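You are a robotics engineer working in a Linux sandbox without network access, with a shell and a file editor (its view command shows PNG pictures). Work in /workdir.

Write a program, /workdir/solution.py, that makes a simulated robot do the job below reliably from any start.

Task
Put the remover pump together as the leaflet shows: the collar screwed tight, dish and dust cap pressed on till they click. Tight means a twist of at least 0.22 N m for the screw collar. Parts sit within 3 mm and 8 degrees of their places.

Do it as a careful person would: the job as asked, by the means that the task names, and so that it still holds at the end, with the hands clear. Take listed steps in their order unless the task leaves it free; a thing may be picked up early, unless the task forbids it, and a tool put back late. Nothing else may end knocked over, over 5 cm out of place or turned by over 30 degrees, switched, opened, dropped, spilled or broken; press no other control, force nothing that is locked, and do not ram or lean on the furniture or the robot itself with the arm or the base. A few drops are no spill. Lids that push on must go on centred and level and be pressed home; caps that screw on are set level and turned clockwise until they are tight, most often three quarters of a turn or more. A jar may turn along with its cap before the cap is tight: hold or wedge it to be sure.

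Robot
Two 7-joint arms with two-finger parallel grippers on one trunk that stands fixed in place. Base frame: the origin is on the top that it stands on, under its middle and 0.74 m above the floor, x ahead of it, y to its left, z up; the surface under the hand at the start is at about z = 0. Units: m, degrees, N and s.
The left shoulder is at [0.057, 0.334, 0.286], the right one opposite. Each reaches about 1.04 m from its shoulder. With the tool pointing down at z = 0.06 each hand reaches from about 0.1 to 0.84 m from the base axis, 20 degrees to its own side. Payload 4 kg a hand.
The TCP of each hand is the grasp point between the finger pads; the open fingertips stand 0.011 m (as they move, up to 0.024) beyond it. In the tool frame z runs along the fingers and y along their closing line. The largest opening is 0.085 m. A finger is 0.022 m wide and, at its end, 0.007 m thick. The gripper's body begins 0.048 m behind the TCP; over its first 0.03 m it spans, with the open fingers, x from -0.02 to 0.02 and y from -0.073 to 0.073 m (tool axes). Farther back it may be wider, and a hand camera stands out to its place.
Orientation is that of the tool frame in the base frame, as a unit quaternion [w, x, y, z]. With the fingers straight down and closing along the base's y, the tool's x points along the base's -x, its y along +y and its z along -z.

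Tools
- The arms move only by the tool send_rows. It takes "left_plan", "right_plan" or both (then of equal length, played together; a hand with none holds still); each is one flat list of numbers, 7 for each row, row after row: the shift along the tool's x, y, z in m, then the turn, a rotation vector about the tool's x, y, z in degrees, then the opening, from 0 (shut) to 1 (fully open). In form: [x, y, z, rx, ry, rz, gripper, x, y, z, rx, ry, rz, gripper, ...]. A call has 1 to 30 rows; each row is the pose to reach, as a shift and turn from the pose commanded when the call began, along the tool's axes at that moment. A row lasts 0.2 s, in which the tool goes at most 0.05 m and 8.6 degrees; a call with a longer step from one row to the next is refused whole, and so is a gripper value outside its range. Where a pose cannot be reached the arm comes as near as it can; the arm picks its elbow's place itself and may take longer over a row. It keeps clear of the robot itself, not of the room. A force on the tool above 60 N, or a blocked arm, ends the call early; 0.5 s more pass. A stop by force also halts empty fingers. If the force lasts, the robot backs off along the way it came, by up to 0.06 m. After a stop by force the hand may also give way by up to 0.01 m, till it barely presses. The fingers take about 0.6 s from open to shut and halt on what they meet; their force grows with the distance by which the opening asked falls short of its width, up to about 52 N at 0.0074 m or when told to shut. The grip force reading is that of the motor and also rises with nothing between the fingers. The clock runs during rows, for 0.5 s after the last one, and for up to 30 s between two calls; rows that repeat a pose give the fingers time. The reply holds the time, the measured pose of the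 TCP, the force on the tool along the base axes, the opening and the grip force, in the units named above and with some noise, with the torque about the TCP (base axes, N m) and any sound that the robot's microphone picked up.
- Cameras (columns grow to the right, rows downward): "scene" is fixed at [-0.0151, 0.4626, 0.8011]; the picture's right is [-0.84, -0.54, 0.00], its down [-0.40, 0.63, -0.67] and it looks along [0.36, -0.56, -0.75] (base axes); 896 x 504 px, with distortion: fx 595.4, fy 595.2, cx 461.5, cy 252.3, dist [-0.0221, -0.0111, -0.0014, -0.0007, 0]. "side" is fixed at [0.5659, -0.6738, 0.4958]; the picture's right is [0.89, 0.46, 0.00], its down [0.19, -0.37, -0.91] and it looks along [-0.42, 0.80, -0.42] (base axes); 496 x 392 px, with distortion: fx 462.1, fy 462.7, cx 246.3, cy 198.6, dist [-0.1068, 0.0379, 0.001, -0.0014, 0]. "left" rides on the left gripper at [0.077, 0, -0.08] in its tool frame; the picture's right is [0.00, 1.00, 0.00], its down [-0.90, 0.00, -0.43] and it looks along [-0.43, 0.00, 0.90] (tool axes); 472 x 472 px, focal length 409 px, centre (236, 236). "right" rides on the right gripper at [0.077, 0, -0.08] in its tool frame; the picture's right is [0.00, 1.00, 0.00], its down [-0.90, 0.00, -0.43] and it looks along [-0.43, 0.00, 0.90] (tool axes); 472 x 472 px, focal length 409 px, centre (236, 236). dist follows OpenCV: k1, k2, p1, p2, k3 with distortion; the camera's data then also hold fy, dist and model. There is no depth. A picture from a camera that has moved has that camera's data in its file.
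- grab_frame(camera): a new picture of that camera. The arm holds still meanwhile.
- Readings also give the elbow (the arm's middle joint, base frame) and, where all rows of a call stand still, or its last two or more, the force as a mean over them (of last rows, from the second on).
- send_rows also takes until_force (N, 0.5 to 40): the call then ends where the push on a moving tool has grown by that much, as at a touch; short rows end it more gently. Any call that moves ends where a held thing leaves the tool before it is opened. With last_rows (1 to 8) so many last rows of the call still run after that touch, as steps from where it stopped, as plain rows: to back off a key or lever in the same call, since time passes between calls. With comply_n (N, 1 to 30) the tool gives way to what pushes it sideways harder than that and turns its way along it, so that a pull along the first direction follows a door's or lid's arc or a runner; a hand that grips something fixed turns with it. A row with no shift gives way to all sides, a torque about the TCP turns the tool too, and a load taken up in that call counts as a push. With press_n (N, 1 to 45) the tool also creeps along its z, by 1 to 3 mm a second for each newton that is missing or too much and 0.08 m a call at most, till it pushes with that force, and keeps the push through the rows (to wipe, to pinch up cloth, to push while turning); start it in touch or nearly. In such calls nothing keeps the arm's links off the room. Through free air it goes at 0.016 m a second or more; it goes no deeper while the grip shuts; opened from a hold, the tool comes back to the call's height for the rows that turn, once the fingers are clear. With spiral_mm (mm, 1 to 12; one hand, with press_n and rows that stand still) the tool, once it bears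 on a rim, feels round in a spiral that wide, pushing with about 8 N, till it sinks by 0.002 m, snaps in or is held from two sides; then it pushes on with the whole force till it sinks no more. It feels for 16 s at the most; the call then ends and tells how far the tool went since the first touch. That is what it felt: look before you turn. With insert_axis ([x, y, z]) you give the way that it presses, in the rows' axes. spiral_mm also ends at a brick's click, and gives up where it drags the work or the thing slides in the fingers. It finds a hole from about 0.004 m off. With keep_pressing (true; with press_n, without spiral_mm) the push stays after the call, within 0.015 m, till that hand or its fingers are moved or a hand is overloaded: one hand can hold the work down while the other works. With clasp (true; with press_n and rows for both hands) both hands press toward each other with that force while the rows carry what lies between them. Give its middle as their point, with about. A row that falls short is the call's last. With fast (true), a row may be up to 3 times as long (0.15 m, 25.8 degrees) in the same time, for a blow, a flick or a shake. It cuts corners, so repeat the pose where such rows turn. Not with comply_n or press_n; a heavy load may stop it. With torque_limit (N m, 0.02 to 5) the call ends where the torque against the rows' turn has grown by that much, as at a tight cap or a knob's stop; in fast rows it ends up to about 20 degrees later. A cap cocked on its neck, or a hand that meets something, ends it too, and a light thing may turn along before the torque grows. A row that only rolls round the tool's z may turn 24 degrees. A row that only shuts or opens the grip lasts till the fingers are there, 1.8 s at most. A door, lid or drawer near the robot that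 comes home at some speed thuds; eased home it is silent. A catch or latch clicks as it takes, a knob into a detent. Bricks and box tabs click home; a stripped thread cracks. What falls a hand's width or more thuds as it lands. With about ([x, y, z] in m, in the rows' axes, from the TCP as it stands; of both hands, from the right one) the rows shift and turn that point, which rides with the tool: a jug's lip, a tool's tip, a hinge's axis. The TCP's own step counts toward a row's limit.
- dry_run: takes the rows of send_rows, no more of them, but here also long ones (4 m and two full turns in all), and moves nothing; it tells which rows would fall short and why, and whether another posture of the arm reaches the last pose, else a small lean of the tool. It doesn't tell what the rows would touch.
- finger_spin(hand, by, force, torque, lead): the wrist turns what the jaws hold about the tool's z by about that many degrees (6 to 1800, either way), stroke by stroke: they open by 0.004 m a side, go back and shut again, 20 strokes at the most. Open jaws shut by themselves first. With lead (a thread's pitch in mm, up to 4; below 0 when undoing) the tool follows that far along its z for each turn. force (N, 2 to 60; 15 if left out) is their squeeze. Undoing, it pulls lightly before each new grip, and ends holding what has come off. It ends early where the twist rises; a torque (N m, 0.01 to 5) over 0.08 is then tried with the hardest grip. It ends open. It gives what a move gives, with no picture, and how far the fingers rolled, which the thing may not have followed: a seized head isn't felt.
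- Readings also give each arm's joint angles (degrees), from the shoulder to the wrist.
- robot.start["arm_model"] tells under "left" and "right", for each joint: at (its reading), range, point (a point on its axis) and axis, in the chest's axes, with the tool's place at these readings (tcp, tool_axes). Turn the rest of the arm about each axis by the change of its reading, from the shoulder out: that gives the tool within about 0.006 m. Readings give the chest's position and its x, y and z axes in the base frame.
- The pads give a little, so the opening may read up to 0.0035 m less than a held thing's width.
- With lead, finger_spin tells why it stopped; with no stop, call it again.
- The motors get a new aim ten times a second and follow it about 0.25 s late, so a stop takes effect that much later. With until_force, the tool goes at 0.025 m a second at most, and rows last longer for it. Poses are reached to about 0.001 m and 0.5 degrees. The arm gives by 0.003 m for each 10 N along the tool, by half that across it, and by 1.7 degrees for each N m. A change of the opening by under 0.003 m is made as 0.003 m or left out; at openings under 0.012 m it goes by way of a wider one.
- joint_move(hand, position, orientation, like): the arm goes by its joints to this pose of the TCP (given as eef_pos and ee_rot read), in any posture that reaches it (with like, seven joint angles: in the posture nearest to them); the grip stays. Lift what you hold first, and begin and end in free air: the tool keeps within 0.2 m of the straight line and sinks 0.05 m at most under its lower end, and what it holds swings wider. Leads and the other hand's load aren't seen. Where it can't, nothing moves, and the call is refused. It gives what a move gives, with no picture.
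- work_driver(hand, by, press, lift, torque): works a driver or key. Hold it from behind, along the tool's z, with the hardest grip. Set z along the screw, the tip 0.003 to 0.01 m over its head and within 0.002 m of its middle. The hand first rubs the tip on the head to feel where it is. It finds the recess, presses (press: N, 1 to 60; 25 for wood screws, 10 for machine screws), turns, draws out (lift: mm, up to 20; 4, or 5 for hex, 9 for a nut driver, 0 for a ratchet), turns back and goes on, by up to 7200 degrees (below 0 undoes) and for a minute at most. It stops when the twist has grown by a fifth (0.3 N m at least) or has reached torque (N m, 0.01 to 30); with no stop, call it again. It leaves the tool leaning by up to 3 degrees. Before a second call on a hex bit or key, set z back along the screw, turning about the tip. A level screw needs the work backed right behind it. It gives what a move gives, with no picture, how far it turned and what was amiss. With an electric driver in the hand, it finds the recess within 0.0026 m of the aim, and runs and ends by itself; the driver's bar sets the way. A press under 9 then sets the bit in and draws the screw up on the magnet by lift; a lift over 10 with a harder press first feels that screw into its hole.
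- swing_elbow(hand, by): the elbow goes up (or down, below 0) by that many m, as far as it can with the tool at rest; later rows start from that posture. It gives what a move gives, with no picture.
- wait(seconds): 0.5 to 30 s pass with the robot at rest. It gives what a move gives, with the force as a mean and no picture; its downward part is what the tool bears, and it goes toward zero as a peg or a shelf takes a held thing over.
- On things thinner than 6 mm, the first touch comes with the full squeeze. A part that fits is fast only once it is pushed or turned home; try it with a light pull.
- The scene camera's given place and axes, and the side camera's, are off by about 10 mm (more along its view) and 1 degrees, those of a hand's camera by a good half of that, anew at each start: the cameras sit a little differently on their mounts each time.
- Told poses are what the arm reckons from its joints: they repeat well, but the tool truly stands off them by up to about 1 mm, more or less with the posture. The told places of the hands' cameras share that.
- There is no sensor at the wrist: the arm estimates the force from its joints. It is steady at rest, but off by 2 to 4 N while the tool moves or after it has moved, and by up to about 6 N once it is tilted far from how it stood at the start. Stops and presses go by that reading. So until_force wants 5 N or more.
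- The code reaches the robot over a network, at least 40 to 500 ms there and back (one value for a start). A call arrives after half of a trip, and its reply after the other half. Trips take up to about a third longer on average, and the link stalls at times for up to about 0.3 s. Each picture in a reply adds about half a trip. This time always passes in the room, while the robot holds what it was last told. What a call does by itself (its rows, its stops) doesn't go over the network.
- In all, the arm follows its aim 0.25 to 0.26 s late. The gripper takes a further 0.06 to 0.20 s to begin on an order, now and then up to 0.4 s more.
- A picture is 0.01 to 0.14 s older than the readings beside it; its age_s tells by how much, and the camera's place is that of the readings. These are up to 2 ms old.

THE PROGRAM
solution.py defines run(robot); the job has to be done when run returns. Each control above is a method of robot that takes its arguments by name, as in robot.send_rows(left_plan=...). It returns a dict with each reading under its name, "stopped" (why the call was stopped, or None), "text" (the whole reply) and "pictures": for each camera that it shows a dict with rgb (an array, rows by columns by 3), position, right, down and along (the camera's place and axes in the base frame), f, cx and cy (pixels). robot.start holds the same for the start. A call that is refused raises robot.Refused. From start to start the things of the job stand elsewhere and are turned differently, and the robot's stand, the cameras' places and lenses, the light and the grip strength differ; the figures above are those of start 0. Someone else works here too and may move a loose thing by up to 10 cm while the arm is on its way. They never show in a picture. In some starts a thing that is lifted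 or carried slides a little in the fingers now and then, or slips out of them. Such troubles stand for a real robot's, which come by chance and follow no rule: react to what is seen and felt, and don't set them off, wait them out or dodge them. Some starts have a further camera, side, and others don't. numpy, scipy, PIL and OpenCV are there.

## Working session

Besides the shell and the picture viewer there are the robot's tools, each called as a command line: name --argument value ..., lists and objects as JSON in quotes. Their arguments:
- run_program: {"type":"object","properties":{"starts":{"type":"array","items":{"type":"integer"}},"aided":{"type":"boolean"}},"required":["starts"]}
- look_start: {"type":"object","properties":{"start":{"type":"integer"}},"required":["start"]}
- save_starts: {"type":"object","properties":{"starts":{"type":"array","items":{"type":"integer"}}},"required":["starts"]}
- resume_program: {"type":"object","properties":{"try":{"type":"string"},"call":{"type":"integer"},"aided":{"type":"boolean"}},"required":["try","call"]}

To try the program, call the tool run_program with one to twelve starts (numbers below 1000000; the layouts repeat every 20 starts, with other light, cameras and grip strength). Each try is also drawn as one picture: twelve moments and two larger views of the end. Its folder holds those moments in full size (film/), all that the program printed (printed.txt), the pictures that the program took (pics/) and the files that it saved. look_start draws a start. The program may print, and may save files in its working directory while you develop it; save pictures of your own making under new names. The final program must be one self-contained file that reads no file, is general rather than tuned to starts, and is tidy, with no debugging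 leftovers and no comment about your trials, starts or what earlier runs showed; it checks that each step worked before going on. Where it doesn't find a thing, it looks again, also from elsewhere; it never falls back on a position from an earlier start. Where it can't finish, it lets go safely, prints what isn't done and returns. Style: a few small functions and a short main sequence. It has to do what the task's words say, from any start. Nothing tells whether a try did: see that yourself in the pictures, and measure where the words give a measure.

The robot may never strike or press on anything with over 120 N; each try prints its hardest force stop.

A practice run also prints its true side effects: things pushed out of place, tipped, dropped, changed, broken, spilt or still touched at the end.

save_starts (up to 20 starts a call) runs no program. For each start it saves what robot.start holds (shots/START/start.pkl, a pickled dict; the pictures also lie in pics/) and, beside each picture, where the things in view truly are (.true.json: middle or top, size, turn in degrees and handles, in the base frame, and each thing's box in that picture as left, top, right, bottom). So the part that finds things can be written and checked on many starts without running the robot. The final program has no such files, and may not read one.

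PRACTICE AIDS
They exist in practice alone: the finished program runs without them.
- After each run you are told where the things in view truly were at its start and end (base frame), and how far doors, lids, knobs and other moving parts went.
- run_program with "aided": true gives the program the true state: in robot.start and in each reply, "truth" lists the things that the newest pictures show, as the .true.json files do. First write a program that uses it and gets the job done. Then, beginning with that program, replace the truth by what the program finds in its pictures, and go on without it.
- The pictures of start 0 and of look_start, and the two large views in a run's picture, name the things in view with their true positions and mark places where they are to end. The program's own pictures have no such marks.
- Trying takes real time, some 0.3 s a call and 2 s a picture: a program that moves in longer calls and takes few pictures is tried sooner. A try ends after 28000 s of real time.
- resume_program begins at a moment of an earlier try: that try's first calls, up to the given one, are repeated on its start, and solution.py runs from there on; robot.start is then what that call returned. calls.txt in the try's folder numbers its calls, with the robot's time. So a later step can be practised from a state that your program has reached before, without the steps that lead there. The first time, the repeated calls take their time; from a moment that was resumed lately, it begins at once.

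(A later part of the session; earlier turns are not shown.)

```bash
cd /workdir && ls . src dev runs | head -120 && wc -l src/* && cat src/a_geometry.py src/b_shapes.py
```

```text
.:
dev
pics
runs
shots
solution.py
src
start0
v

dev:
M0_left.npy
M0_right.npy
ba.py
base0.py
base1.py
build.sh
cal.pkl
e1.py
e2.py
e3.py
e4.py
ed.py
hook.py
lib.py
m0_left.npy
m0_right.npy
mont.py
ov.py
pics.py
rect.py
s1.py
sc21.pkl
sc23.pkl
sc26.pkl
sc27.pkl
sc28.pkl
sc29.pkl
sc30.pkl
sc33.pkl
sc36.pkl
sc37.pkl
spy.py
t1.py
t10.py
t11.py
t12.py
t2.py
t3.py
t4.py
t5.py
t6.py
t7.py
t8.py
t9.py
tr.sh
x0.py
x1.py
x2.py
x3.py
x4.py
x5.py
x6.py
x7.py
x8.py
x9.py

runs:
002_start0
003_start0
004_start0
005_start0
005_start3
005_start6
005_start8
006_start0
007_start0
008_start0
009_start0
010_start0
011_start0
012_start0
013_start0
014_start0
015_start0
016_start0
017_start0
018_start0
019_start0
020_start0
021_start0
022_start21
022_start23
022_start26
022_start27
022_start28
022_start29
022_start30
022_start33
022_start36
022_start37
023_start0
023_start3
023_start7
024_start0
024_start22
024_start7
025_start3
025_start41
025_start46
025_start48
025_start49
025_start50
025_start56
025_start57

src:
a_geometry.py
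b_shapes.py
c_fit.py
   77 src/a_geometry.py
  119 src/b_shapes.py
  144 src/c_fit.py
  112 src/d_search.py
  130 src/e_hand.py
  196 src/f_scene.py
  277 src/g_steps.py
   74 src/z_main.py
 1129 total
"""Puts the remover pump together: seal, barrel, spring, plunger, screw collar, dish and dust cap.

Things are found and measured by fitting models of their edges to the hand cameras' pictures. Each part is taken
from above, handed over first if it lies on its side, lined up with the bottle by sight and lowered by feel.
"""
import contextlib
import itertools
from collections import namedtuple

import cv2
import numpy as np
from scipy.spatial import cKDTree
from scipy.spatial.transform import Rotation

MM = 0.001
X, Y, Z = np.eye(3)


class Mishap(Exception):
    """Something did not go as planned, and the step is worth another try."""


class Slip(Mishap):
    """A part has left the fingers."""


# ---------------------------------------------------------------- poses (4 x 4 matrices)

def unit(v):
    return np.asarray(v, float) / np.linalg.norm(v, axis=-1, keepdims=True)


def frame(place=(0, 0, 0), axes=np.eye(3)):
    pose = np.eye(4)
    pose[:3, :3], pose[:3, 3] = axes, place
    return pose


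def turn(vector):
    """The pose that turns by a rotation vector in degrees."""
    return frame(axes=Rotation.from_rotvec(vector, degrees=True).as_matrix())


def turn_of(pose):
    return Rotation.from_matrix(pose[:3, :3]).as_rotvec(degrees=True)


def inverse(pose):
    return frame(-pose[:3, 3] @ pose[:3, :3], pose[:3, :3].T)


def carry(pose, points):
    return np.asarray(points) @ pose[:3, :3].T + pose[:3, 3]


def angle(a, b):
    return np.degrees(np.arccos(np.clip(unit(a) @ unit(b), -1, 1)))


def swing(a, b):
    """The shortest turn that takes direction a to direction b."""
    normal = np.cross(a, b)
    return turn(angle(a, b) * unit(normal if np.linalg.norm(normal) > 1e-9 else np.cross(a, [.6, .7, .1])))


def is_flat(pose):
    return abs(pose[2, 2]) > .99999


def upright(pose, place):
    """The pose at another place, with its z swung up by the shortest way."""
    return frame(place) @ swing(pose[:3, 2], Z) @ frame(axes=pose[:3, :3])


def downward(place, yaw=0, tilt=(0, 0, 0)):
    """A tool pose with the fingers pointing down, then turned by a yaw and tilted by a rotation vector."""
    return frame(place) @ turn(tilt) @ turn(Z * yaw) @ turn(Y * 180)


# ---------------------------------------------------------------- shapes

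def circle(radius, height, spacing):
    a = np.linspace(0, 2 * np.pi, max(8, int(2 * np.pi * radius / spacing)), endpoint=False)
    return np.c_[radius * np.cos(a), radius * np.sin(a), height + 0 * a]


class Round:
    """A turned thing, given by sections of (radius, height) corners in mm. Its origin is the middle of its foot."""

    def __init__(self, *sections):
        self.sections = [np.array(section, float) for section in sections]
        self.sides = [side for s in self.sections for side in zip(s * MM, np.roll(s, -1, 0) * MM)]
        self.radius, self.height = np.vstack(self.sections).max(0) * MM
        self.solid = np.zeros((560, 120), np.uint8)
        for section in self.sections:
            cv2.fillPoly(self.solid, [np.int32((section + (0, 2)) * 4)], 1)
        self.solid = cv2.erode(self.solid, np.ones((3, 3), np.uint8))
        self.skin = np.vstack([circle(*place, 4 * MM) for a, b in self.sides if a[0] + b[0] > 0
                               for place in np.linspace(a, b, 2 * int(np.linalg.norm(b - a) / .004) + 3)[1::2]])

    def joined(self, other, height):
        return Round(*self.sections, *(section + (0, height / MM) for section in other.sections))

    def hides(self, points, eye):
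        ray = points + np.cumsum(np.linspace(.5, 3.5, 60))[:, None, None] * MM * unit(eye - points)
        radius = np.minimum(np.hypot(ray[..., 0], ray[..., 1]) * 4000, 119)
        return self.solid[np.int32(np.clip(ray[..., 2] * 4000 + 8, 0, 559) + .5), np.int32(radius + .5)].any(0)

    def edges(self, eye, spacing):
        """Points and tangents of the rims and flanks that are seen from the eye."""
        far, bearing = np.hypot(eye[0], eye[1]) + 1e-9, np.arctan2(eye[1], eye[0])
        points, tangents = [], []
        for (r0, h0), (r1, h1) in self.sides:
            if r0 > 0:
                points.append(circle(r0, h0, spacing))
                tangents.append(unit(np.cross(Z, points[-1])))
            count = int((h1 - h0) / spacing)
            cosine = (r0 + (r1 - r0) / (h1 - h0) * (eye[2] - h0)) / far if count > 0 else 1
            for a in (bearing + np.arccos(cosine), bearing - np.arccos(cosine)) if abs(cosine) < 1 else ():
                ends = np.array([[r * np.cos(a), r * np.sin(a), h] for r, h in ((r0, h0), (r1, h1))])
                points.append(np.linspace(*ends, 2 * count + 1)[1::2])
                tangents.append(np.tile(unit(ends[1] - ends[0]), (count, 1)))
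        points, tangents = np.vstack(points), np.vstack(tangents)
        seen = ~self.hides(points, eye)
        return points[seen], tangents[seen]


class Lines:
    """A thing that is known by some of its edges, given as polylines in mm."""

    def __init__(self, *polylines):
        self.segments = [np.array(pair) * MM for line in polylines for pair in zip(line, line[1:])]

    def hides(self, points, eye):
        return np.zeros(len(points), bool)

    def edges(self, eye, spacing):
        runs = [np.linspace(a, b, 2 * int(np.linalg.norm(b - a) / spacing / 2) + 3)[1::2] for a, b in self.segments]
        return np.vstack(runs), np.vstack([np.tile(unit(b - a), (len(run), 1)) for run, (a, b) in zip(runs, self.segments)])


def oblong(x, y, z, half_x, half_y):
    return [(x + i * half_x, y + j * half_y, z) for i, j in ((1, 1), (1, -1), (-1, -1), (-1, 1), (1, 1))]


def block(low, high, spacing):
    """Points that fill a box, given in mm."""
    steps = [np.linspace(a, b, int(np.ceil((b - a) / spacing)) + 1) for a, b in zip(low, high)]
    return np.array(list(itertools.product(*steps))) * MM


def gripper_boxes(width):
    """The fingers, their links, the body and the camera as boxes (low and high corner) in the tool frame."""
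    tip, pad = fingertip(width) / MM, width / 2 / MM
    finger = [[(-11, pad, tip - 38), (11, pad + 8, tip)], [(-11, pad + 6, tip - 45), (11, pad + 16, tip - 18)],
              [(-14, pad + 6, tip - 60), (14, pad + 31, tip - 34)], [(-20, min(pad, 12), -200), (20, pad + 31, tip - 42)]]
    body = [[(-20, -68, -200), (20, 68, -48)], [(-55, -48, -330), (48, 48, -72)], [(30, -25, -200), (100, 25, -64)]]
    return np.sort(np.vstack([finger, np.array(finger) * (1, -1, 1), body]), axis=1) * MM


def gripper_points(width):
    boxes = gripper_boxes(width)[:, None]
    return (boxes[..., 0, :] + block((0, 0, 0), (5, 5, 5), 1) / 5 / MM * (boxes[..., 1, :] - boxes[..., 0, :])).reshape(-1, 3)


def gaps(tool, width, points):
    """How far each of the gripper's boxes stays from the points."""
    boxes, local = np.float32(gripper_boxes(width)), np.float32(carry(inverse(tool), points))
    outside = np.maximum(np.maximum(boxes[:, :1] - local, local - boxes[:, 1:]), 0)
    return np.sqrt(np.einsum("bpk,bpk->bp", outside, outside).min(1, initial=1))


def fingertip(width):
    """How far the fingertips stand beyond the TCP at an opening."""
    return np.sqrt(.057 ** 2 - (width / 2 - .0055) ** 2) - .0326


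BOTTLE = Round([(0, 0), (26, 0), (27, 1.3), (27, 55.8), (18.2, 61), (19, 77.8), (12.2, 77.8), (12.2, 81), (10.8, 81),
                (10.8, 58), (0, 58)])
SEAL = Round([(13.6, 0), (18.4, 0), (18.4, 4), (13.6, 4)])
BARREL = Round([(0, 0), (2.4, 0), (2.5, 38.6), (10.3, 46), (10.3, 75), (18, 75), (18, 77.7), (10.3, 77.7), (10.2, 87.2),
                (8.5, 87.2), (7.7, 55), (0, 55)])
SPRING = Round([(5.3, 0), *((6.6, height) for height in np.linspace(0, 28, 9)), (5.3, 28)])
PLUNGER = Round([(0, 0), (7, .5), (7.1, 9.2), (3.9, 9.2), (3.9, 30), (2.8, 32), (0, 32)])
COLLAR = Round([(20, 0), (23.4, 0), (23.5, 20.8), (21.1, 21.1), (20.3, 30.8), (4.4, 30.8), (4.6, 28.5), (20, 28.5)])
DISH = Round([(0, 0), (19.5, 0), (19.5, 15), (18.1, 15), (0, 9)])
CAP = Round([(22, 0), (24, 0), (24, 38.2), (22.6, 40), (0, 40), (0, 38), (22, 38)])

# The work board with its holders and the seal's bar, about its middle; the leaflet, about the middle of its lower edge.
BOARD = Lines(oblong(0, 0, 10, 86, 226), oblong(40, 94.6, 74, 15, 15.2), oblong(40, 174.7, 18, 14, 14))
BOARD_LEVELS = (((0, 0), (90, 230), 10), ((-40, 90), (7, 22), 18))
BOARD_SOLID = np.vstack([block((25, 79, 10), (55, 110, 74), 5), block((26, 161, 10), (54, 189, 18), 5),
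                         Lines(oblong(0, 0, 5, 90, 230)).edges(None, 4 * MM)[0]])
LEAFLET = Lines([(65, -210, 113), (0, -210, 0), (0, 210, 0), (65, 210, 113)],
                *([(3, y, 5), (65, y, 113)] for y in (-123, -41, 41, 123)))
LEAFLET_SOLID = carry(turn(Y * 30), block((0, -220, 0), (0, 220, 306), 8))
```

```bash
cd /workdir && cat src/c_fit.py src/d_search.py
```

```text
# ---------------------------------------------------------------- measuring in pictures

def sample(image, pixels):
    return cv2.remap(image, np.float32(pixels), None, cv2.INTER_LINEAR, borderMode=cv2.BORDER_REPLICATE)


def doubled(directions):
    """Directions with their angle doubled, so that an edge reads the same from both of its sides."""
    x, y = directions[..., 0], directions[..., 1]
    return np.stack([x * x - y * y, 2 * x * y], -1)


class View:
    """A hand camera's picture. The mount corrects the camera's told pose and is shared by all of its views."""

    def __init__(self, picture, mount, tool, width):
        self.lab = cv2.cvtColor(cv2.GaussianBlur(picture["rgb"].astype(np.float32) / 255, (0, 0), .6), cv2.COLOR_RGB2Lab)
        self.tint = self.lab - np.median(self.lab[self.lab[..., 0] >= np.percentile(self.lab[..., 0], 80)], 0)
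        axes = Rotation.from_matrix(np.c_[picture["right"], picture["down"], picture["along"]]).as_matrix()
        self.told, self.mount, self.tool = frame(picture["position"], axes), mount, tool
        self.focal, self.centre = picture["f"], np.array([picture["cx"], picture["cy"]]) - .5
        self.fingers = gripper_boxes(width)[:8] + np.array([[-MM], [MM]]) / 2
        slopes = np.stack(np.gradient(self.lab, axis=(1, 0)), -1)
        energy = cv2.GaussianBlur((slopes ** 2).sum((2, 3)), (0, 0), .8)
        self.grain = cv2.GaussianBlur(doubled(slopes).sum(2), (0, 0), .8) / (energy[..., None] + 5)

    @property
    def pose(self):
        return self.told @ self.mount

    def project(self, points):
        local = carry(inverse(self.pose), points)
        return local[..., :2] / np.maximum(local[..., 2:], MM) * self.focal + self.centre

    def shows(self, points):
        """Which points are inside the picture and not behind the fingers."""
        eye = carry(inverse(self.tool), self.pose[:3, 3])
        reach = (self.fingers[:, :, None] - eye) / (carry(inverse(self.tool), points) - eye + 1e-9)
        behind = (np.maximum(reach.min(1).max(2), 0) < np.minimum(reach.max(1).min(2), 1)).any(0)
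        return (np.abs(self.project(points) - self.centre) < self.centre - 4).all(1) & ~behind

    def outline(self, shape, pose, others=()):
        """A thing's edges that neither it nor the others hide: places, pixels and normals in the picture."""
        eye = self.pose[:3, 3]
        points, tangents = shape.edges(carry(inverse(pose), eye), 2 * MM)
        points, ahead = carry(pose, points), carry(pose, points + tangents * 1e-4)
        seen = self.shows(points)
        for other, where in others:
            seen &= ~other.hides(carry(inverse(where), points), carry(inverse(where), eye))
        seen &= np.abs((unit(points - eye) * unit(ahead - points)).sum(1)) < .8
        pixels = self.project(points[seen])
        along = self.project(ahead[seen]) - pixels + 1e-12
        return points[seen], pixels, unit(along[:, ::-1] * (1, -1))

    def nearest_edges(self, pixels, normals, reach):
        """How far along each normal the likeliest edge lies (pixels), and its strength from 0 to 1."""
        offsets = np.arange(-reach - 1.5, reach + 1.6, .5)
        grid, side = pixels[:, None] + offsets[:, None] * normals[:, None], normals[:, None, ::-1] * (1, -1)
        colours = sum(sample(self.lab, grid + k * side) for k in (-1, 0, 1)) / 3
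        slope = np.linalg.norm(colours[:, 3:] - colours[:, :-3], axis=2)
        before, here, after, offsets = slope[:, :-2], slope[:, 1:-1], slope[:, 2:], offsets[1:-4] + .75
        strength = np.where((here >= before) & (here > after), here ** 2 / (here ** 2 + 16), 0)
        pick = np.arange(len(pixels)), (strength * np.exp(-(offsets / reach) ** 2)).argmax(1)
        fine = .25 * (after - before)[pick] / np.maximum((2 * here - before - after)[pick], 1e-6)
        return offsets[pick[1]] + np.clip(fine, -.25, .25), strength[pick]

    def best_shift(self, pixels, normals, reach):
        """Like nearest_edges, for the one shift in the picture that suits the whole outline best."""
        shifts = np.mgrid[-reach:reach + 1:2, -reach:reach + 1:2].reshape(2, -1).T
        match = (sample(cv2.GaussianBlur(self.grain, (0, 0), 1.2), pixels + shifts[:, None]) * doubled(normals)).sum(2)
        best = (match.mean(1) * np.exp(-(shifts ** 2).sum(1) / reach ** 2 / 4)).argmax()
        return normals @ shifts[best], np.maximum(match[best], 0)

    def sensitivity(self, points, normals):
        """Pixels along each normal for each metre that its point moves."""
        local = carry(inverse(self.pose), points)
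        rate = np.c_[normals, -(normals * local[:, :2]).sum(1) / local[:, 2]] * self.focal / local[:, 2:]
        return rate @ self.pose[:3, :3].T


def nudged(pose, step, pivot):
    """The pose after a small shift and a turn (radians) about a pivot."""
    return frame(pivot + step[:3]) @ turn(np.degrees(step[3:])) @ frame(-pivot) @ pose


def play(sideways, upward, tilt, yaw=1e-3):
    """How far a fit may move a thing, in mm and degrees."""
    return np.r_[np.array([sideways, sideways, upward]) * MM, np.radians([tilt, tilt, yaw])] + 1e-7


def fit(things, views, reaches=(5, 4, 3, 2, 2, 1.5), mount=None):
    """Move things (shape, pose, play), and a camera's mount if given, till their edges meet those that are seen."""
    size = 6 * len(things) + 6
    freedom = np.concatenate([thing[2] for thing in things] + [play(6, 6, 1, 1) if mount is not None else play(0, 0, 0, 0)])
    placed, moved = [thing[:2] for thing in things], np.zeros(size)
    for reach in reaches:
        rows, misses, weights = [np.zeros((0, size))], [[]], [[]]
        for (k, (shape, pose)), view in itertools.product(enumerate(placed), views):
            points, pixels, normals = view.outline(shape, pose, placed[:k] + placed[k + 1:])
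            if len(points) > 5:
                miss, strength = (view.best_shift if reach > 8 else view.nearest_edges)(pixels, normals, reach)
                rate, camera = view.sensitivity(points, normals), view.pose
                row = np.zeros((len(points), size))
                row[:, 6 * k:6 * k + 6] = np.c_[rate, np.cross(points - middle(shape, pose), rate)]
                row[:, -6:] = -np.c_[rate @ camera[:3, :3], np.cross(points - camera[:3, 3], rate) @ camera[:3, :3]]
                rows.append(row), misses.append(miss), weights.append(strength)
        rows, misses, weights, step = np.vstack(rows), np.concatenate(misses), np.concatenate(weights), np.zeros(size)
        for scale in (reach, reach / 2, reach / 3, reach / 4):
            trust = weights / (1 + ((misses - rows @ step) / scale) ** 2) ** 2 / 4
            step = np.linalg.solve(rows.T * trust @ rows + np.diag(freedom ** -2.), rows.T * trust @ misses - moved / freedom ** 2)
        moved += step
        placed = [(shape, nudged(pose, step[6 * k:6 * k + 6], middle(shape, pose))) for k, (shape, pose) in enumerate(placed)]
        if mount is not None:
            mount[:] = mount @ nudged(np.eye(4), step[-6:], np.zeros(3))
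    return [pose for _, pose in placed]


def middle(shape, pose):
    return carry(pose, Z * getattr(shape, "height", 0) / 2)


def matches(shape, pose, views, others=(), read=None):
    """For each point of a thing's outline, how well the picture has an edge there, or else what read makes of it."""
    found = [np.zeros(20)]
    for view in views:
        _, pixels, normals = view.outline(shape, pose, others)
        if len(pixels) and read:
            found.append(sample(np.float32(read(view)), pixels[None])[0])
        elif len(pixels):
            found.append((sample(view.grain, pixels[None])[0] * doubled(normals)).sum(1))
    return np.concatenate(found)


def agreement(shape, pose, views, others=()):
    """How well a thing's edges are borne out by the pictures, from 0 to 1."""
    return matches(shape, pose, views, others).mean()


def evidence(thing, other, views):
    """Above zero where the pictures are explained better by a thing together with another than by the other alone."""
    own, rest, alone = matches(*thing, views, [other]), matches(*other, views, [thing]), matches(*other, views)
    return ((own - .3).sum() + (rest - .3).sum() - (alone - .3).sum()) / len(own)


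# ---------------------------------------------------------------- searching the table

def plain(view):
    return np.ones(view.lab.shape[:2])


def green(view):
    return view.tint[..., 1] < -7


def pink(view):
    return view.tint[..., 1] > 15


def dark(view):
    return view.tint[..., 0] < -1.4 * view.lab[..., 0]


def glinting(view):
    """Where light and dark alternate closely."""
    light, box = view.lab[..., 0], np.ones((5, 5))
    ripple = cv2.morphologyEx(light, cv2.MORPH_CLOSE, box) - cv2.morphologyEx(light, cv2.MORPH_OPEN, box)
    return cv2.GaussianBlur(ripple, (0, 0), 1.5) > .08 * (cv2.GaussianBlur(light, (0, 0), 8) + 20)


def blue(view):
    """Small blue patches."""
    mask = np.uint8(view.tint[..., 2] < -14)
    return mask > cv2.dilate(cv2.erode(mask, np.ones((21, 21))), np.ones((45, 45)))


class Chart:
    """The edges near a colour that several views from above agree on, as maps of the table at each height."""
    CELL, CORNER, SIZE, BORDER = 2 * MM, np.array([.07, -.5]), np.array([270, 500]), 130
    PLACES = CORNER + np.moveaxis(np.indices(SIZE), 0, -1) * CELL

    def __init__(self, views, colour=plain, blur=1.3):
        self.views, self.levels, self.fields = views, {}, []
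        for view in views:
            size = view.lab.shape[1::-1]
            pixels = np.mgrid[2:size[0]:4, 2:size[1]:4].T
            rays = np.dstack([(pixels - view.centre) / view.focal, np.ones(pixels.shape[:2])])
            clear = cv2.resize(np.float32(view.shows(carry(view.pose, rays.reshape(-1, 3)))).reshape(rays.shape[:2]), size)
            near = cv2.dilate(np.float32(colour(view)), np.ones((5, 5)))
            grain = cv2.GaussianBlur(view.grain * near[..., None], (0, 0), blur) * clear[..., None]
            c, s = doubled(unit(view.pose[:2, 0]))
            self.fields.append(np.float32(np.dstack([grain @ [c, s], grain @ [s, -c], clear])))

    def level(self, k):
        """Two maps of edge direction, 4 k mm above the table."""
        if k not in self.levels:
            cells = np.array([[1, 1], [3, 1], [3, 3], [1, 3]]) * self.SIZE / 4
            corners, total = np.c_[self.CORNER + cells * self.CELL, np.full(4, 4 * k * MM)], 0
            for view, field in zip(self.views, self.fields):
                warp = cv2.getPerspectiveTransform(np.float32(view.project(corners)), np.float32(cells[:, ::-1]))
                total = total + cv2.warpPerspective(field, warp, self.SIZE[::-1].tolist())
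            self.levels[k] = [np.pad(total[..., c] / (total[..., 2] + .5), self.BORDER) for c in (0, 1)]
        return self.levels[k]

    def shifted(self, layer, point):
        """What a bordered map holds under a point of a thing, for each place of that thing."""
        i, j = round(point[0] / self.CELL) + self.BORDER, round(point[1] / self.CELL) + self.BORDER
        return layer[i:i + self.SIZE[0], j:j + self.SIZE[1]]

    def relief(self, floor, points):
        """A bordered map of the heights that a thing could rest on."""
        heights, cells = np.float32(floor(self.PLACES)), np.int32((points[:, :2] - self.CORNER) / self.CELL + .5)
        inside = ((cells >= 0) & (cells < self.SIZE)).all(1)
        np.maximum.at(heights, tuple(cells[inside].T), points[inside, 2])
        return np.pad(cv2.erode(cv2.dilate(heights, np.ones((5, 5))), np.ones((7, 7))), self.BORDER)

    def score(self, shape, rest, relief):
        """How well a thing that rests this way matches at each place; zero where it would float or sink in."""
        points, tangents = shape.edges(carry(inverse(rest), Z * .4), 3 * MM)
        weights, score = -doubled(tangents @ rest[:3, :3].T), np.zeros(self.SIZE, np.float32)
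        for point, pair in zip(carry(rest, points), weights / (np.linalg.norm(weights, axis=1).sum() + 5)):
            for layer, weight in zip(self.level(round(point[2] / 4 / MM)), pair):
                cv2.scaleAdd(self.shifted(layer, point), weight, score, score)
        if relief is None:
            return score
        skin = carry(rest, shape.skin)
        low = skin[np.argsort(skin[:, 2])[:len(skin) // 2]]
        lift = np.max([self.shifted(relief, point) - float(point[2]) for point in low[::len(low) // 24]], 0)
        return score * (np.abs(lift) < 4 * MM)

    def candidates(self, shape, rests, relief=None):
        """Poses of a thing at different places, the likeliest first."""
        best, which = np.zeros(self.SIZE, np.float32), np.zeros(self.SIZE, int)
        for k, rest in enumerate(rests):
            score = self.score(shape, rest, relief)
            which[score > best], best = k, np.maximum(best, score)
        peaks = sorted(zip(*np.nonzero((best == cv2.dilate(best, np.ones((7, 7)))) & (best > 0))), key=lambda cell: -best[cell])
        return (frame([*self.PLACES[cell], 0]) @ rests[which[cell]] for cell in peaks)


def resting(shape, tilt, floors):
    """Poses of a thing about the origin, tilted in all directions, with its lowest point on each floor."""
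    lever = shape.height / 2 * np.sin(np.radians(tilt)) + shape.radius * (.2 if 0 < tilt < 180 else 0)
    bearings = np.linspace(0, 360, int(8 * np.sqrt(lever / MM)) + 1, endpoint=False)
    poses = [turn(Z * bearing) @ turn(Y * tilt) @ frame(-Z * shape.height / 2) for bearing in bearings]
    return [frame(Z * (floor - carry(pose, shape.skin)[:, 2].min())) @ pose for pose in poses for floor in floors]


def distinctness(shape, pose, views, others):
    """A thing's agreement, marked down where a pattern runs on to both sides of it."""
    def beside(way):
        return min(agreement(shape, pose @ frame(sign * 1.25 * way), views, others) for sign in (1, -1))
    across = 2 * shape.radius
    pattern = max(0, beside(Y * across), beside(X * across if abs(pose[2, 2]) > .7 else Z * shape.height))
    return agreement(shape, pose, views, others) - pattern / 2
```

```bash
cd /workdir && cat src/e_hand.py src/f_scene.py
```

```text
# ---------------------------------------------------------------- the hands

FULL_WIDTH = 0.085
GIVE = 0.3 * MM       # how far the arm yields along the tool for each newton
SPLAY = 0.06 * MM     # and how far that moves the tool away from its shoulder


class Hand:
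    """One arm. Its aim is the pose last commanded; held is the pose of its load in the tool frame."""

    def __init__(self, robot, name):
        self.robot, self.name, self.readings, self.side = robot, name, dict(robot.start), 1 if name == "left" else -1
        self.shoulder, self.rest = np.array([.057, self.side * .334, .286]), downward([.3, self.side * .62, .34], self.side * 160)
        self.aim, self.opening, self.mount = self.pose, FULL_WIDTH, np.eye(4)
        self.load = self.held = self.grip = None
        self.snapped = False

    def reading(self, key):
        return np.array(self.readings[f"{self.name}_{key}"])

    @property
    def pose(self):
        return frame(self.reading("eef_pos"), Rotation.from_quat(np.roll(self.reading("ee_rot"), -1)).as_matrix())

    @property
    def width(self):
        return float(self.reading("grip_width"))

    def look(self):
        return View(self.robot.grab_frame(camera=self.name)["pictures"][self.name], self.mount, self.pose, self.width)

    def wrist(self, pose):
        """From the shoulder to the wrist."""
        return carry(pose, -.31 * Z) - self.shoulder

    def posture(self, pose):
        """A pose's tilt, its yaw within the wrist's range, and how far that is wound from the middle of the range."""
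        tilt, wrist = swing(-Z, pose[:3, 2]), self.wrist(pose)
        centre = np.degrees(np.arctan2(wrist[1], wrist[0])) + self.side * 145
        wound = (turn_of(inverse(tilt) @ pose @ turn(Y * 180))[2] - centre + 180) % 360 - 180
        return turn_of(tilt), centre + wound, wound

    def strain(self, pose):
        """A cost that rises as a pose nears the arm's limits, or is a long turn away."""
        span, (_, yaw, wound) = np.linalg.norm(self.wrist(pose)), self.posture(pose)
        excess = np.array([(.36 - span) / .04, (span - .62) / .025, (abs(wound) - 100) / 14])
        return (np.maximum(excess, 0) ** 2).sum() + abs(yaw - self.posture(self.aim)[1]) / 300

    def path(self, goals, stride, sweep):
        """Poses on straight lines through the goals, turning the way that the wrist allows."""
        marks, poses = [np.hstack([pose[:3, 3], *self.posture(pose)[:2]]) for pose in (self.aim, *goals)], []
        for start, end in zip(marks, marks[1:]):
            way = end - start
            count = max(np.linalg.norm(way[:3]) / stride, (np.linalg.norm(way[3:6]) + abs(way[6])) / sweep)
            poses += [downward(s[:3], s[6], s[3:6]) for s in np.linspace(start, end, int(np.ceil(count)) + 1)[1:]]
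        return poses or [goals[-1]]

    def plan(self, poses):
        """The rows that lead through the poses."""
        rows, last = [], np.zeros(3)
        for step in inverse(self.aim) @ np.array(poses):
            vector = turn_of(step)
            last = vector - 360 * unit(vector) if np.linalg.norm(vector - last) > 200 else vector
            rows += [*step[:3, 3], *last, self.opening / FULL_WIDTH]
        return {self.name + "_plan": [float(number) for number in rows]}

    def reaches(self, *goals):
        return "would fall short" not in self.robot.dry_run(**self.plan(self.path(goals, .2, 40)))["text"]

    def send(self, poses, **options):
        """One call of rows. Tells whether it ran to its end, and keeps the aim in step with the measured pose."""
        self.readings = self.robot.send_rows(**self.plan(poses), **options)
        self.snapped |= "snap" in self.readings["text"] or "click" in self.readings["text"]
        miss = inverse(poses[-1]) @ self.pose
        arrived = not self.readings["stopped"] and np.linalg.norm(miss[:3, 3]) < 4 * MM and np.linalg.norm(turn_of(miss)) < 3
        self.aim = poses[-1] @ frame(.3 * miss[:3, 3]) @ turn(.3 * turn_of(miss)) if arrived else self.pose
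        return arrived

    def move(self, *goals, stride=.04, **options):
        poses = self.path(goals, stride, 8.2)
        arrived = all(self.send(poses[k:k + 20], **options) for k in range(0, len(poses), 20))
        if self.load and self.width < self.opening + 1.5 * MM:
            self.load.pose = None
            self.load = None
            raise Slip("it slipped out of the fingers")
        return arrived

    def go(self, *goals):
        if not self.move(*goals):
            raise Mishap("the arm was stopped on its way")

    def feel(self, goal):
        """Go slowly till something is touched, and tell whether it was."""
        return not self.move(goal, stride=2.5 * MM, until_force=5)

    def set_jaws(self, opening):
        self.opening = min(max(opening, 0), FULL_WIDTH)
        self.send([self.aim] * 4)

    def roll(self, by, step, **options):
        """Turn about the tool's z, clockwise seen from above."""
        return self.send([self.aim @ turn(Z * a) for a in np.linspace(0, by, int(abs(by) / step) + 2)[1:]], **options)

    def press(self, force):
        """Build up a push along the tool, drawing in against the arm's splay."""
        inward = -unit(self.wrist(self.aim) * (1, 1, 0)) * SPLAY * max(force - self.reading("force")[2], 0)
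        self.send([frame(inward * min(k / 4, 1)) @ self.aim for k in range(1, 10)], press_n=force)

    def ease(self):
        """Take a push off again."""
        way = unit(self.wrist(self.aim) * (1, 1, 0)) * SPLAY + Z * GIVE
        for _ in range(4):
            if self.readings["stopped"] or self.reading("force")[2] < 5:
                break
            self.send([frame(way * self.reading("force")[2] * share) @ self.aim for share in (.5, 1, 1)])
        self.aim = self.pose

    def unfold(self):
        """From any start, rise and go by the joints to the resting place, in the posture that all else starts from."""
        for _ in range(3):
            self.send([frame(Z * .04 * k) @ self.aim for k in (1, 2)])
            with contextlib.suppress(self.robot.Refused):
                self.readings = self.robot.joint_move(
                    hand=self.name, position=self.rest[:3, 3].tolist(), like=[-50, 8, 0, 100, 0, 70, 70],
                    orientation=np.roll(Rotation.from_matrix(self.rest[:3, :3]).as_quat(), 1).tolist())
                self.aim = self.pose
                break
        self.move(self.rest)


# ---------------------------------------------------------------- the scene

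# A way to hold a part, in mm and degrees: the pitch of the tool (0 from the top, 90 from the side, 180 from the foot),
# the height of the pads on the part, its width there, how far the fingertips reach past, and the offset from its axis.
Grip = namedtuple("Grip", "pitch height width depth offset", defaults=(5, 0))
Option = namedtuple("Option", "cost hand tool opening grip held", defaults=(None, None))

HEADINGS = [turn(Z * yaw) for yaw in np.arange(-30, 31, 1.5)]
CLOSE_UP = (16, 8, 5, 3, 2, 2, 1.5)
MARGINS = np.array([7, 9, 12, 14] * 2 + [20] * 3) * MM


class Thing:
    """Something that rests at one of some tilts. Its pose is None while unknown; sure is the agreement that proves it."""

    def __init__(self, name, shape, colour=plain, tilts=(0,), sure=.3, solid=None):
        self.name, self.shape, self.colour, self.tilts, self.sure, self.solid = name, shape, colour, tilts, sure, solid
        self.pose, self.not_at = None, []

    def points(self):
        return carry(self.pose, self.shape.skin if self.solid is None else self.solid)

    def freedom(self, pose):
        """How far a fit may move it: what stands flat stays flat."""
        if self.solid is not None:
            return play(6, 0, 0, 2)
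        return play(4, .3, 0) if is_flat(pose) else play(4, 2, 6, 6)


class Part(Thing):
    """Heights are those of its foot over the bottle's foot: where it lands, where it is home, and where it is now."""

    def __init__(self, name, shape, colour, tilts, grips, lands, seat, squeeze=4, slack=12, push=0, finish=None, sure=.3):
        super().__init__(name, shape, colour, tilts, sure)
        self.grips, self.push, self.finish = grips, push, finish
        self.lands, self.seat, self.squeeze, self.slack = np.array([lands, seat, squeeze, slack]) * MM
        self.height, self.fast, self.checked, self.handled = None, False, False, False
        self.tries = self.pushes = 0

    def is_home(self):
        return self.checked and (self.finish is None or self.fast and self.height < self.seat + 2 * MM)


class Scene:
    """What is known of the table, and how the hands move over it."""

    def __init__(self, robot, parts):
        self.hands, self.parts, self.surveys = (Hand(robot, "left"), Hand(robot, "right")), parts, 0
        self.hand = None
        self.board = Thing("work board", BOARD, solid=BOARD_SOLID)
        self.leaflet = Thing("leaflet", LEAFLET, solid=LEAFLET_SOLID, sure=.25)
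        self.bottle = Thing("bottle", BOTTLE, green)

    def floor(self, points):
        """The height of the table, the board or the bar under each point."""
        local, height = (points[..., :2] - self.board.pose[:2, 3]) @ self.board.pose[:2, :2] / MM, 0
        for centre, half, level in BOARD_LEVELS:
            height = np.where((np.abs(local - centre) < half).all(-1), level * MM, height)
        return height

    def things(self):
        """All that stands by itself, the easiest to tell apart first."""
        loose = [part for part in self.parts if part.height is None and all(hand.load is not part for hand in self.hands)]
        return [self.board, self.bottle, self.leaflet, *sorted(loose, key=lambda part: (part.colour in (plain, glinting), -len(part.shape.skin)))]

    def known(self, *but):
        return [thing for thing in self.things() if thing.pose is not None and thing not in but]

    def obstacles(self, *but):
        return np.vstack([thing.points() for thing in self.known(*but)])

    def stack(self, but=None):
        """The shape of the bottle with the parts that are on it."""
        return Round(*BOTTLE.sections, *(section + (0, part.height / MM) for part in self.parts
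                                         if part.height is not None and part is not but for section in part.shape.sections))

    # -- seeing

    def measure(self, thing, views, reaches=CLOSE_UP):
        """Refine a thing's pose, or forget it if the pictures don't bear it out."""
        pose = fit([(thing.shape, thing.pose, thing.freedom(thing.pose))], views, reaches)[0]
        others = [(other.shape, other.pose) for other in self.known(thing)]
        thing.pose = pose if agreement(thing.shape, pose, views, others) > thing.sure else None
        if thing.pose is None:
            thing.not_at.append(pose[:3, 3])
        return thing.pose is not None

    def merit(self, thing, pose, views):
        """How likely a loose thing lies like this: by its edges, its colour, the room there and the way to the board."""
        others, skin = [(other.shape, other.pose) for other in self.known()], carry(pose, thing.shape.skin)
        coloured = np.concatenate([sample(np.float32(thing.colour(view)), view.project(skin)[None])[0, view.shows(skin)] for view in views])
        taken = (cKDTree(self.obstacles()).query(skin)[0] < 2.5 * MM).mean()
        outside = np.maximum(np.abs(carry(inverse(self.board.pose), pose[:3, 3])[:2]) - (.2, .32), 0)
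        doubts = sum(np.linalg.norm(place - pose[:3, 3]) < .015 for place in thing.not_at)
        odds = min(coloured.sum() / (.8 * len(coloured) + 1), 1) ** 2 * np.clip(1.2 - 2 * taken, 0, 1) * np.exp(-outside.sum() / .2)
        return distinctness(thing.shape, pose, views, others) * odds * .75 ** doubts * (1.06 if is_flat(pose) else 1)

    def guesses(self, thing, chart):
        """The likeliest poses of a thing: on the table in each way that it rests and, once handled, on the bottle."""
        if thing.solid is not None:
            poses = chart.candidates(thing.shape, HEADINGS)
            yield from itertools.islice((pose for pose in poses if thing is self.board or (pose - self.board.pose)[0, 3] > .11), 5)
            return
        relief, floors = chart.relief(self.floor, self.obstacles()), (0, .01, .018) if thing.shape is SEAL else (0, .01)
        for tilt in thing.tilts:
            yield from itertools.islice(chart.candidates(thing.shape, resting(thing.shape, tilt, floors), relief), 3)
        for tilt in (3, 16) if thing in self.parts and thing.handled and self.bottle.pose is not None else ():
            poses = chart.candidates(thing.shape, resting(thing.shape, tilt, self.bottle.pose[2, 3] + thing.lands + np.array([0, .004])))
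            yield from itertools.islice((pose for pose in poses if np.hypot(*(pose - self.bottle.pose)[:2, 3]) < .025), 1)

    def search(self, thing, views):
        """Find a thing anywhere that is not taken up by the others."""
        chart = Chart([view for view in views if view.pose[2, 2] < -.98], thing.colour, 1.3 if thing.solid is None else 3)
        poses = [fit([(thing.shape, pose, thing.freedom(pose))], views)[0] for pose in self.guesses(thing, chart)]
        merits = [self.merit(thing, pose, views) if thing.solid is None else agreement(thing.shape, pose, views) for pose in poses]
        thing.pose = poses[np.argmax(merits)] if max(merits, default=0) > thing.sure / 2 else None

    def calibrate(self, hand, views):
        """Correct a camera's mount, so that its views of the board and the bottle agree with each other."""
        board = next(Chart(views[:3], plain, 3).candidates(BOARD, HEADINGS))
        bottle = next(Chart(views[:3], green, 3).candidates(BOTTLE, [frame(Z * .01)]))
        things, fits = [(BOARD, board, play(10, 0, 0, 3)), (BOTTLE, bottle, play(10, 0, 0))], []
        for depth in (-14, -7, 0, 7):
            hand.mount[:] = frame(Z * depth * MM)
            poses = fit(things, views, (30, 14, 6, 4, 3, 2, 2, 1.5), hand.mount)
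            fits.append((agreement(BOARD, poses[0], views) + agreement(BOTTLE, poses[1], views), hand.mount.copy(), *poses))
        _, hand.mount[:], self.board.pose, self.bottle.pose = max(fits, key=lambda found: found[0])

    def overhead(self, hand, spots):
        """Pictures straight down, from spots given for the left hand."""
        self.use(hand)
        views = []
        for x, y in spots:
            self.travel(hand, downward([x, hand.side * y, .265], hand.side * 90, X * hand.side * -25.5))
            if hand.load is None and hand.opening < FULL_WIDTH:
                hand.set_jaws(FULL_WIDTH)
            views.append(hand.look())
        return views

    def survey(self):
        """Look the table over with both hands, each time from other spots, and bring all poses up to date."""
        shift, first, seen = np.array([(0, 0), (-.04, -.05), (.06, -.03), (0, .05)][self.surveys % 4]), not self.surveys, {}
        self.surveys += 1
        for hand in self.hands:
            seen[hand] = self.overhead(hand, np.array([(.31, .37), (.34, .24), (.30, .11)]) + shift)
            for x, yaw in ((.27, 0), (.34, 180)) if first else ():
                hand.go(downward([x, hand.side * .05, .2], hand.side * yaw))
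                seen[hand].append(hand.look())
            if first:
                self.calibrate(hand, seen[hand])
        self.update(sum(seen.values(), []))
        for hand in self.hands if first else ():
            fit([(thing.shape, thing.pose, thing.freedom(thing.pose)) for thing in self.known()], seen[hand], mount=hand.mount)

    def update(self, views):
        for thing in self.known():
            self.measure(thing, views, (6, 4, 3, 2, 1.5))
        for thing in self.things():
            if thing.pose is None:
                self.search(thing, views)
            if self.board.pose is None:
                raise Mishap("the work board is not to be seen")

    # -- moving

    def route(self, hand, goal):
        """The way to a goal, with the fingers and their load passing over everything."""
        hang = np.linalg.norm(carry(hand.held, hand.load.shape.skin), axis=1).max() if hand.load else 0
        height = max(.16, self.bottle.shape.height + .03 + max(hang, .025))
        return [frame(Z * max(height - pose[2, 3], 0)) @ pose for pose in (hand.aim, goal)] + [goal]

    def travel(self, hand, goal):
        hand.go(*self.route(hand, goal))

    def use(self, hand):
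        """Give the table to one hand, or to none."""
        if self.hand not in (None, hand):
            self.travel(self.hand, self.hand.rest)
        self.hand = hand

    def best(self, options, obstacles, back):
        """The option with the most room and the least strain that its arm can reach, coming in along the tool."""
        def cost(option):
            hand, tool = option.hand, option.tool
            near = obstacles[np.linalg.norm(obstacles - carry(tool, -.08 * Z), axis=1) < .17]
            crowding = (np.maximum(3 - 3 * gaps(tool, option.opening, near) / MARGINS, 0) ** 3).sum()
            return option.cost + crowding + hand.strain(tool) + hand.strain(tool @ frame(-Z * back)) / 2
        ranked = sorted(options, key=cost)
        for option in ranked[:40:3]:
            if not any(hand.load for hand in self.hands):
                self.use(option.hand)
            if option.hand.reaches(*self.route(option.hand, option.tool @ frame(-Z * back)), option.tool):
                return option
        raise Mishap("no hand can reach there")
```

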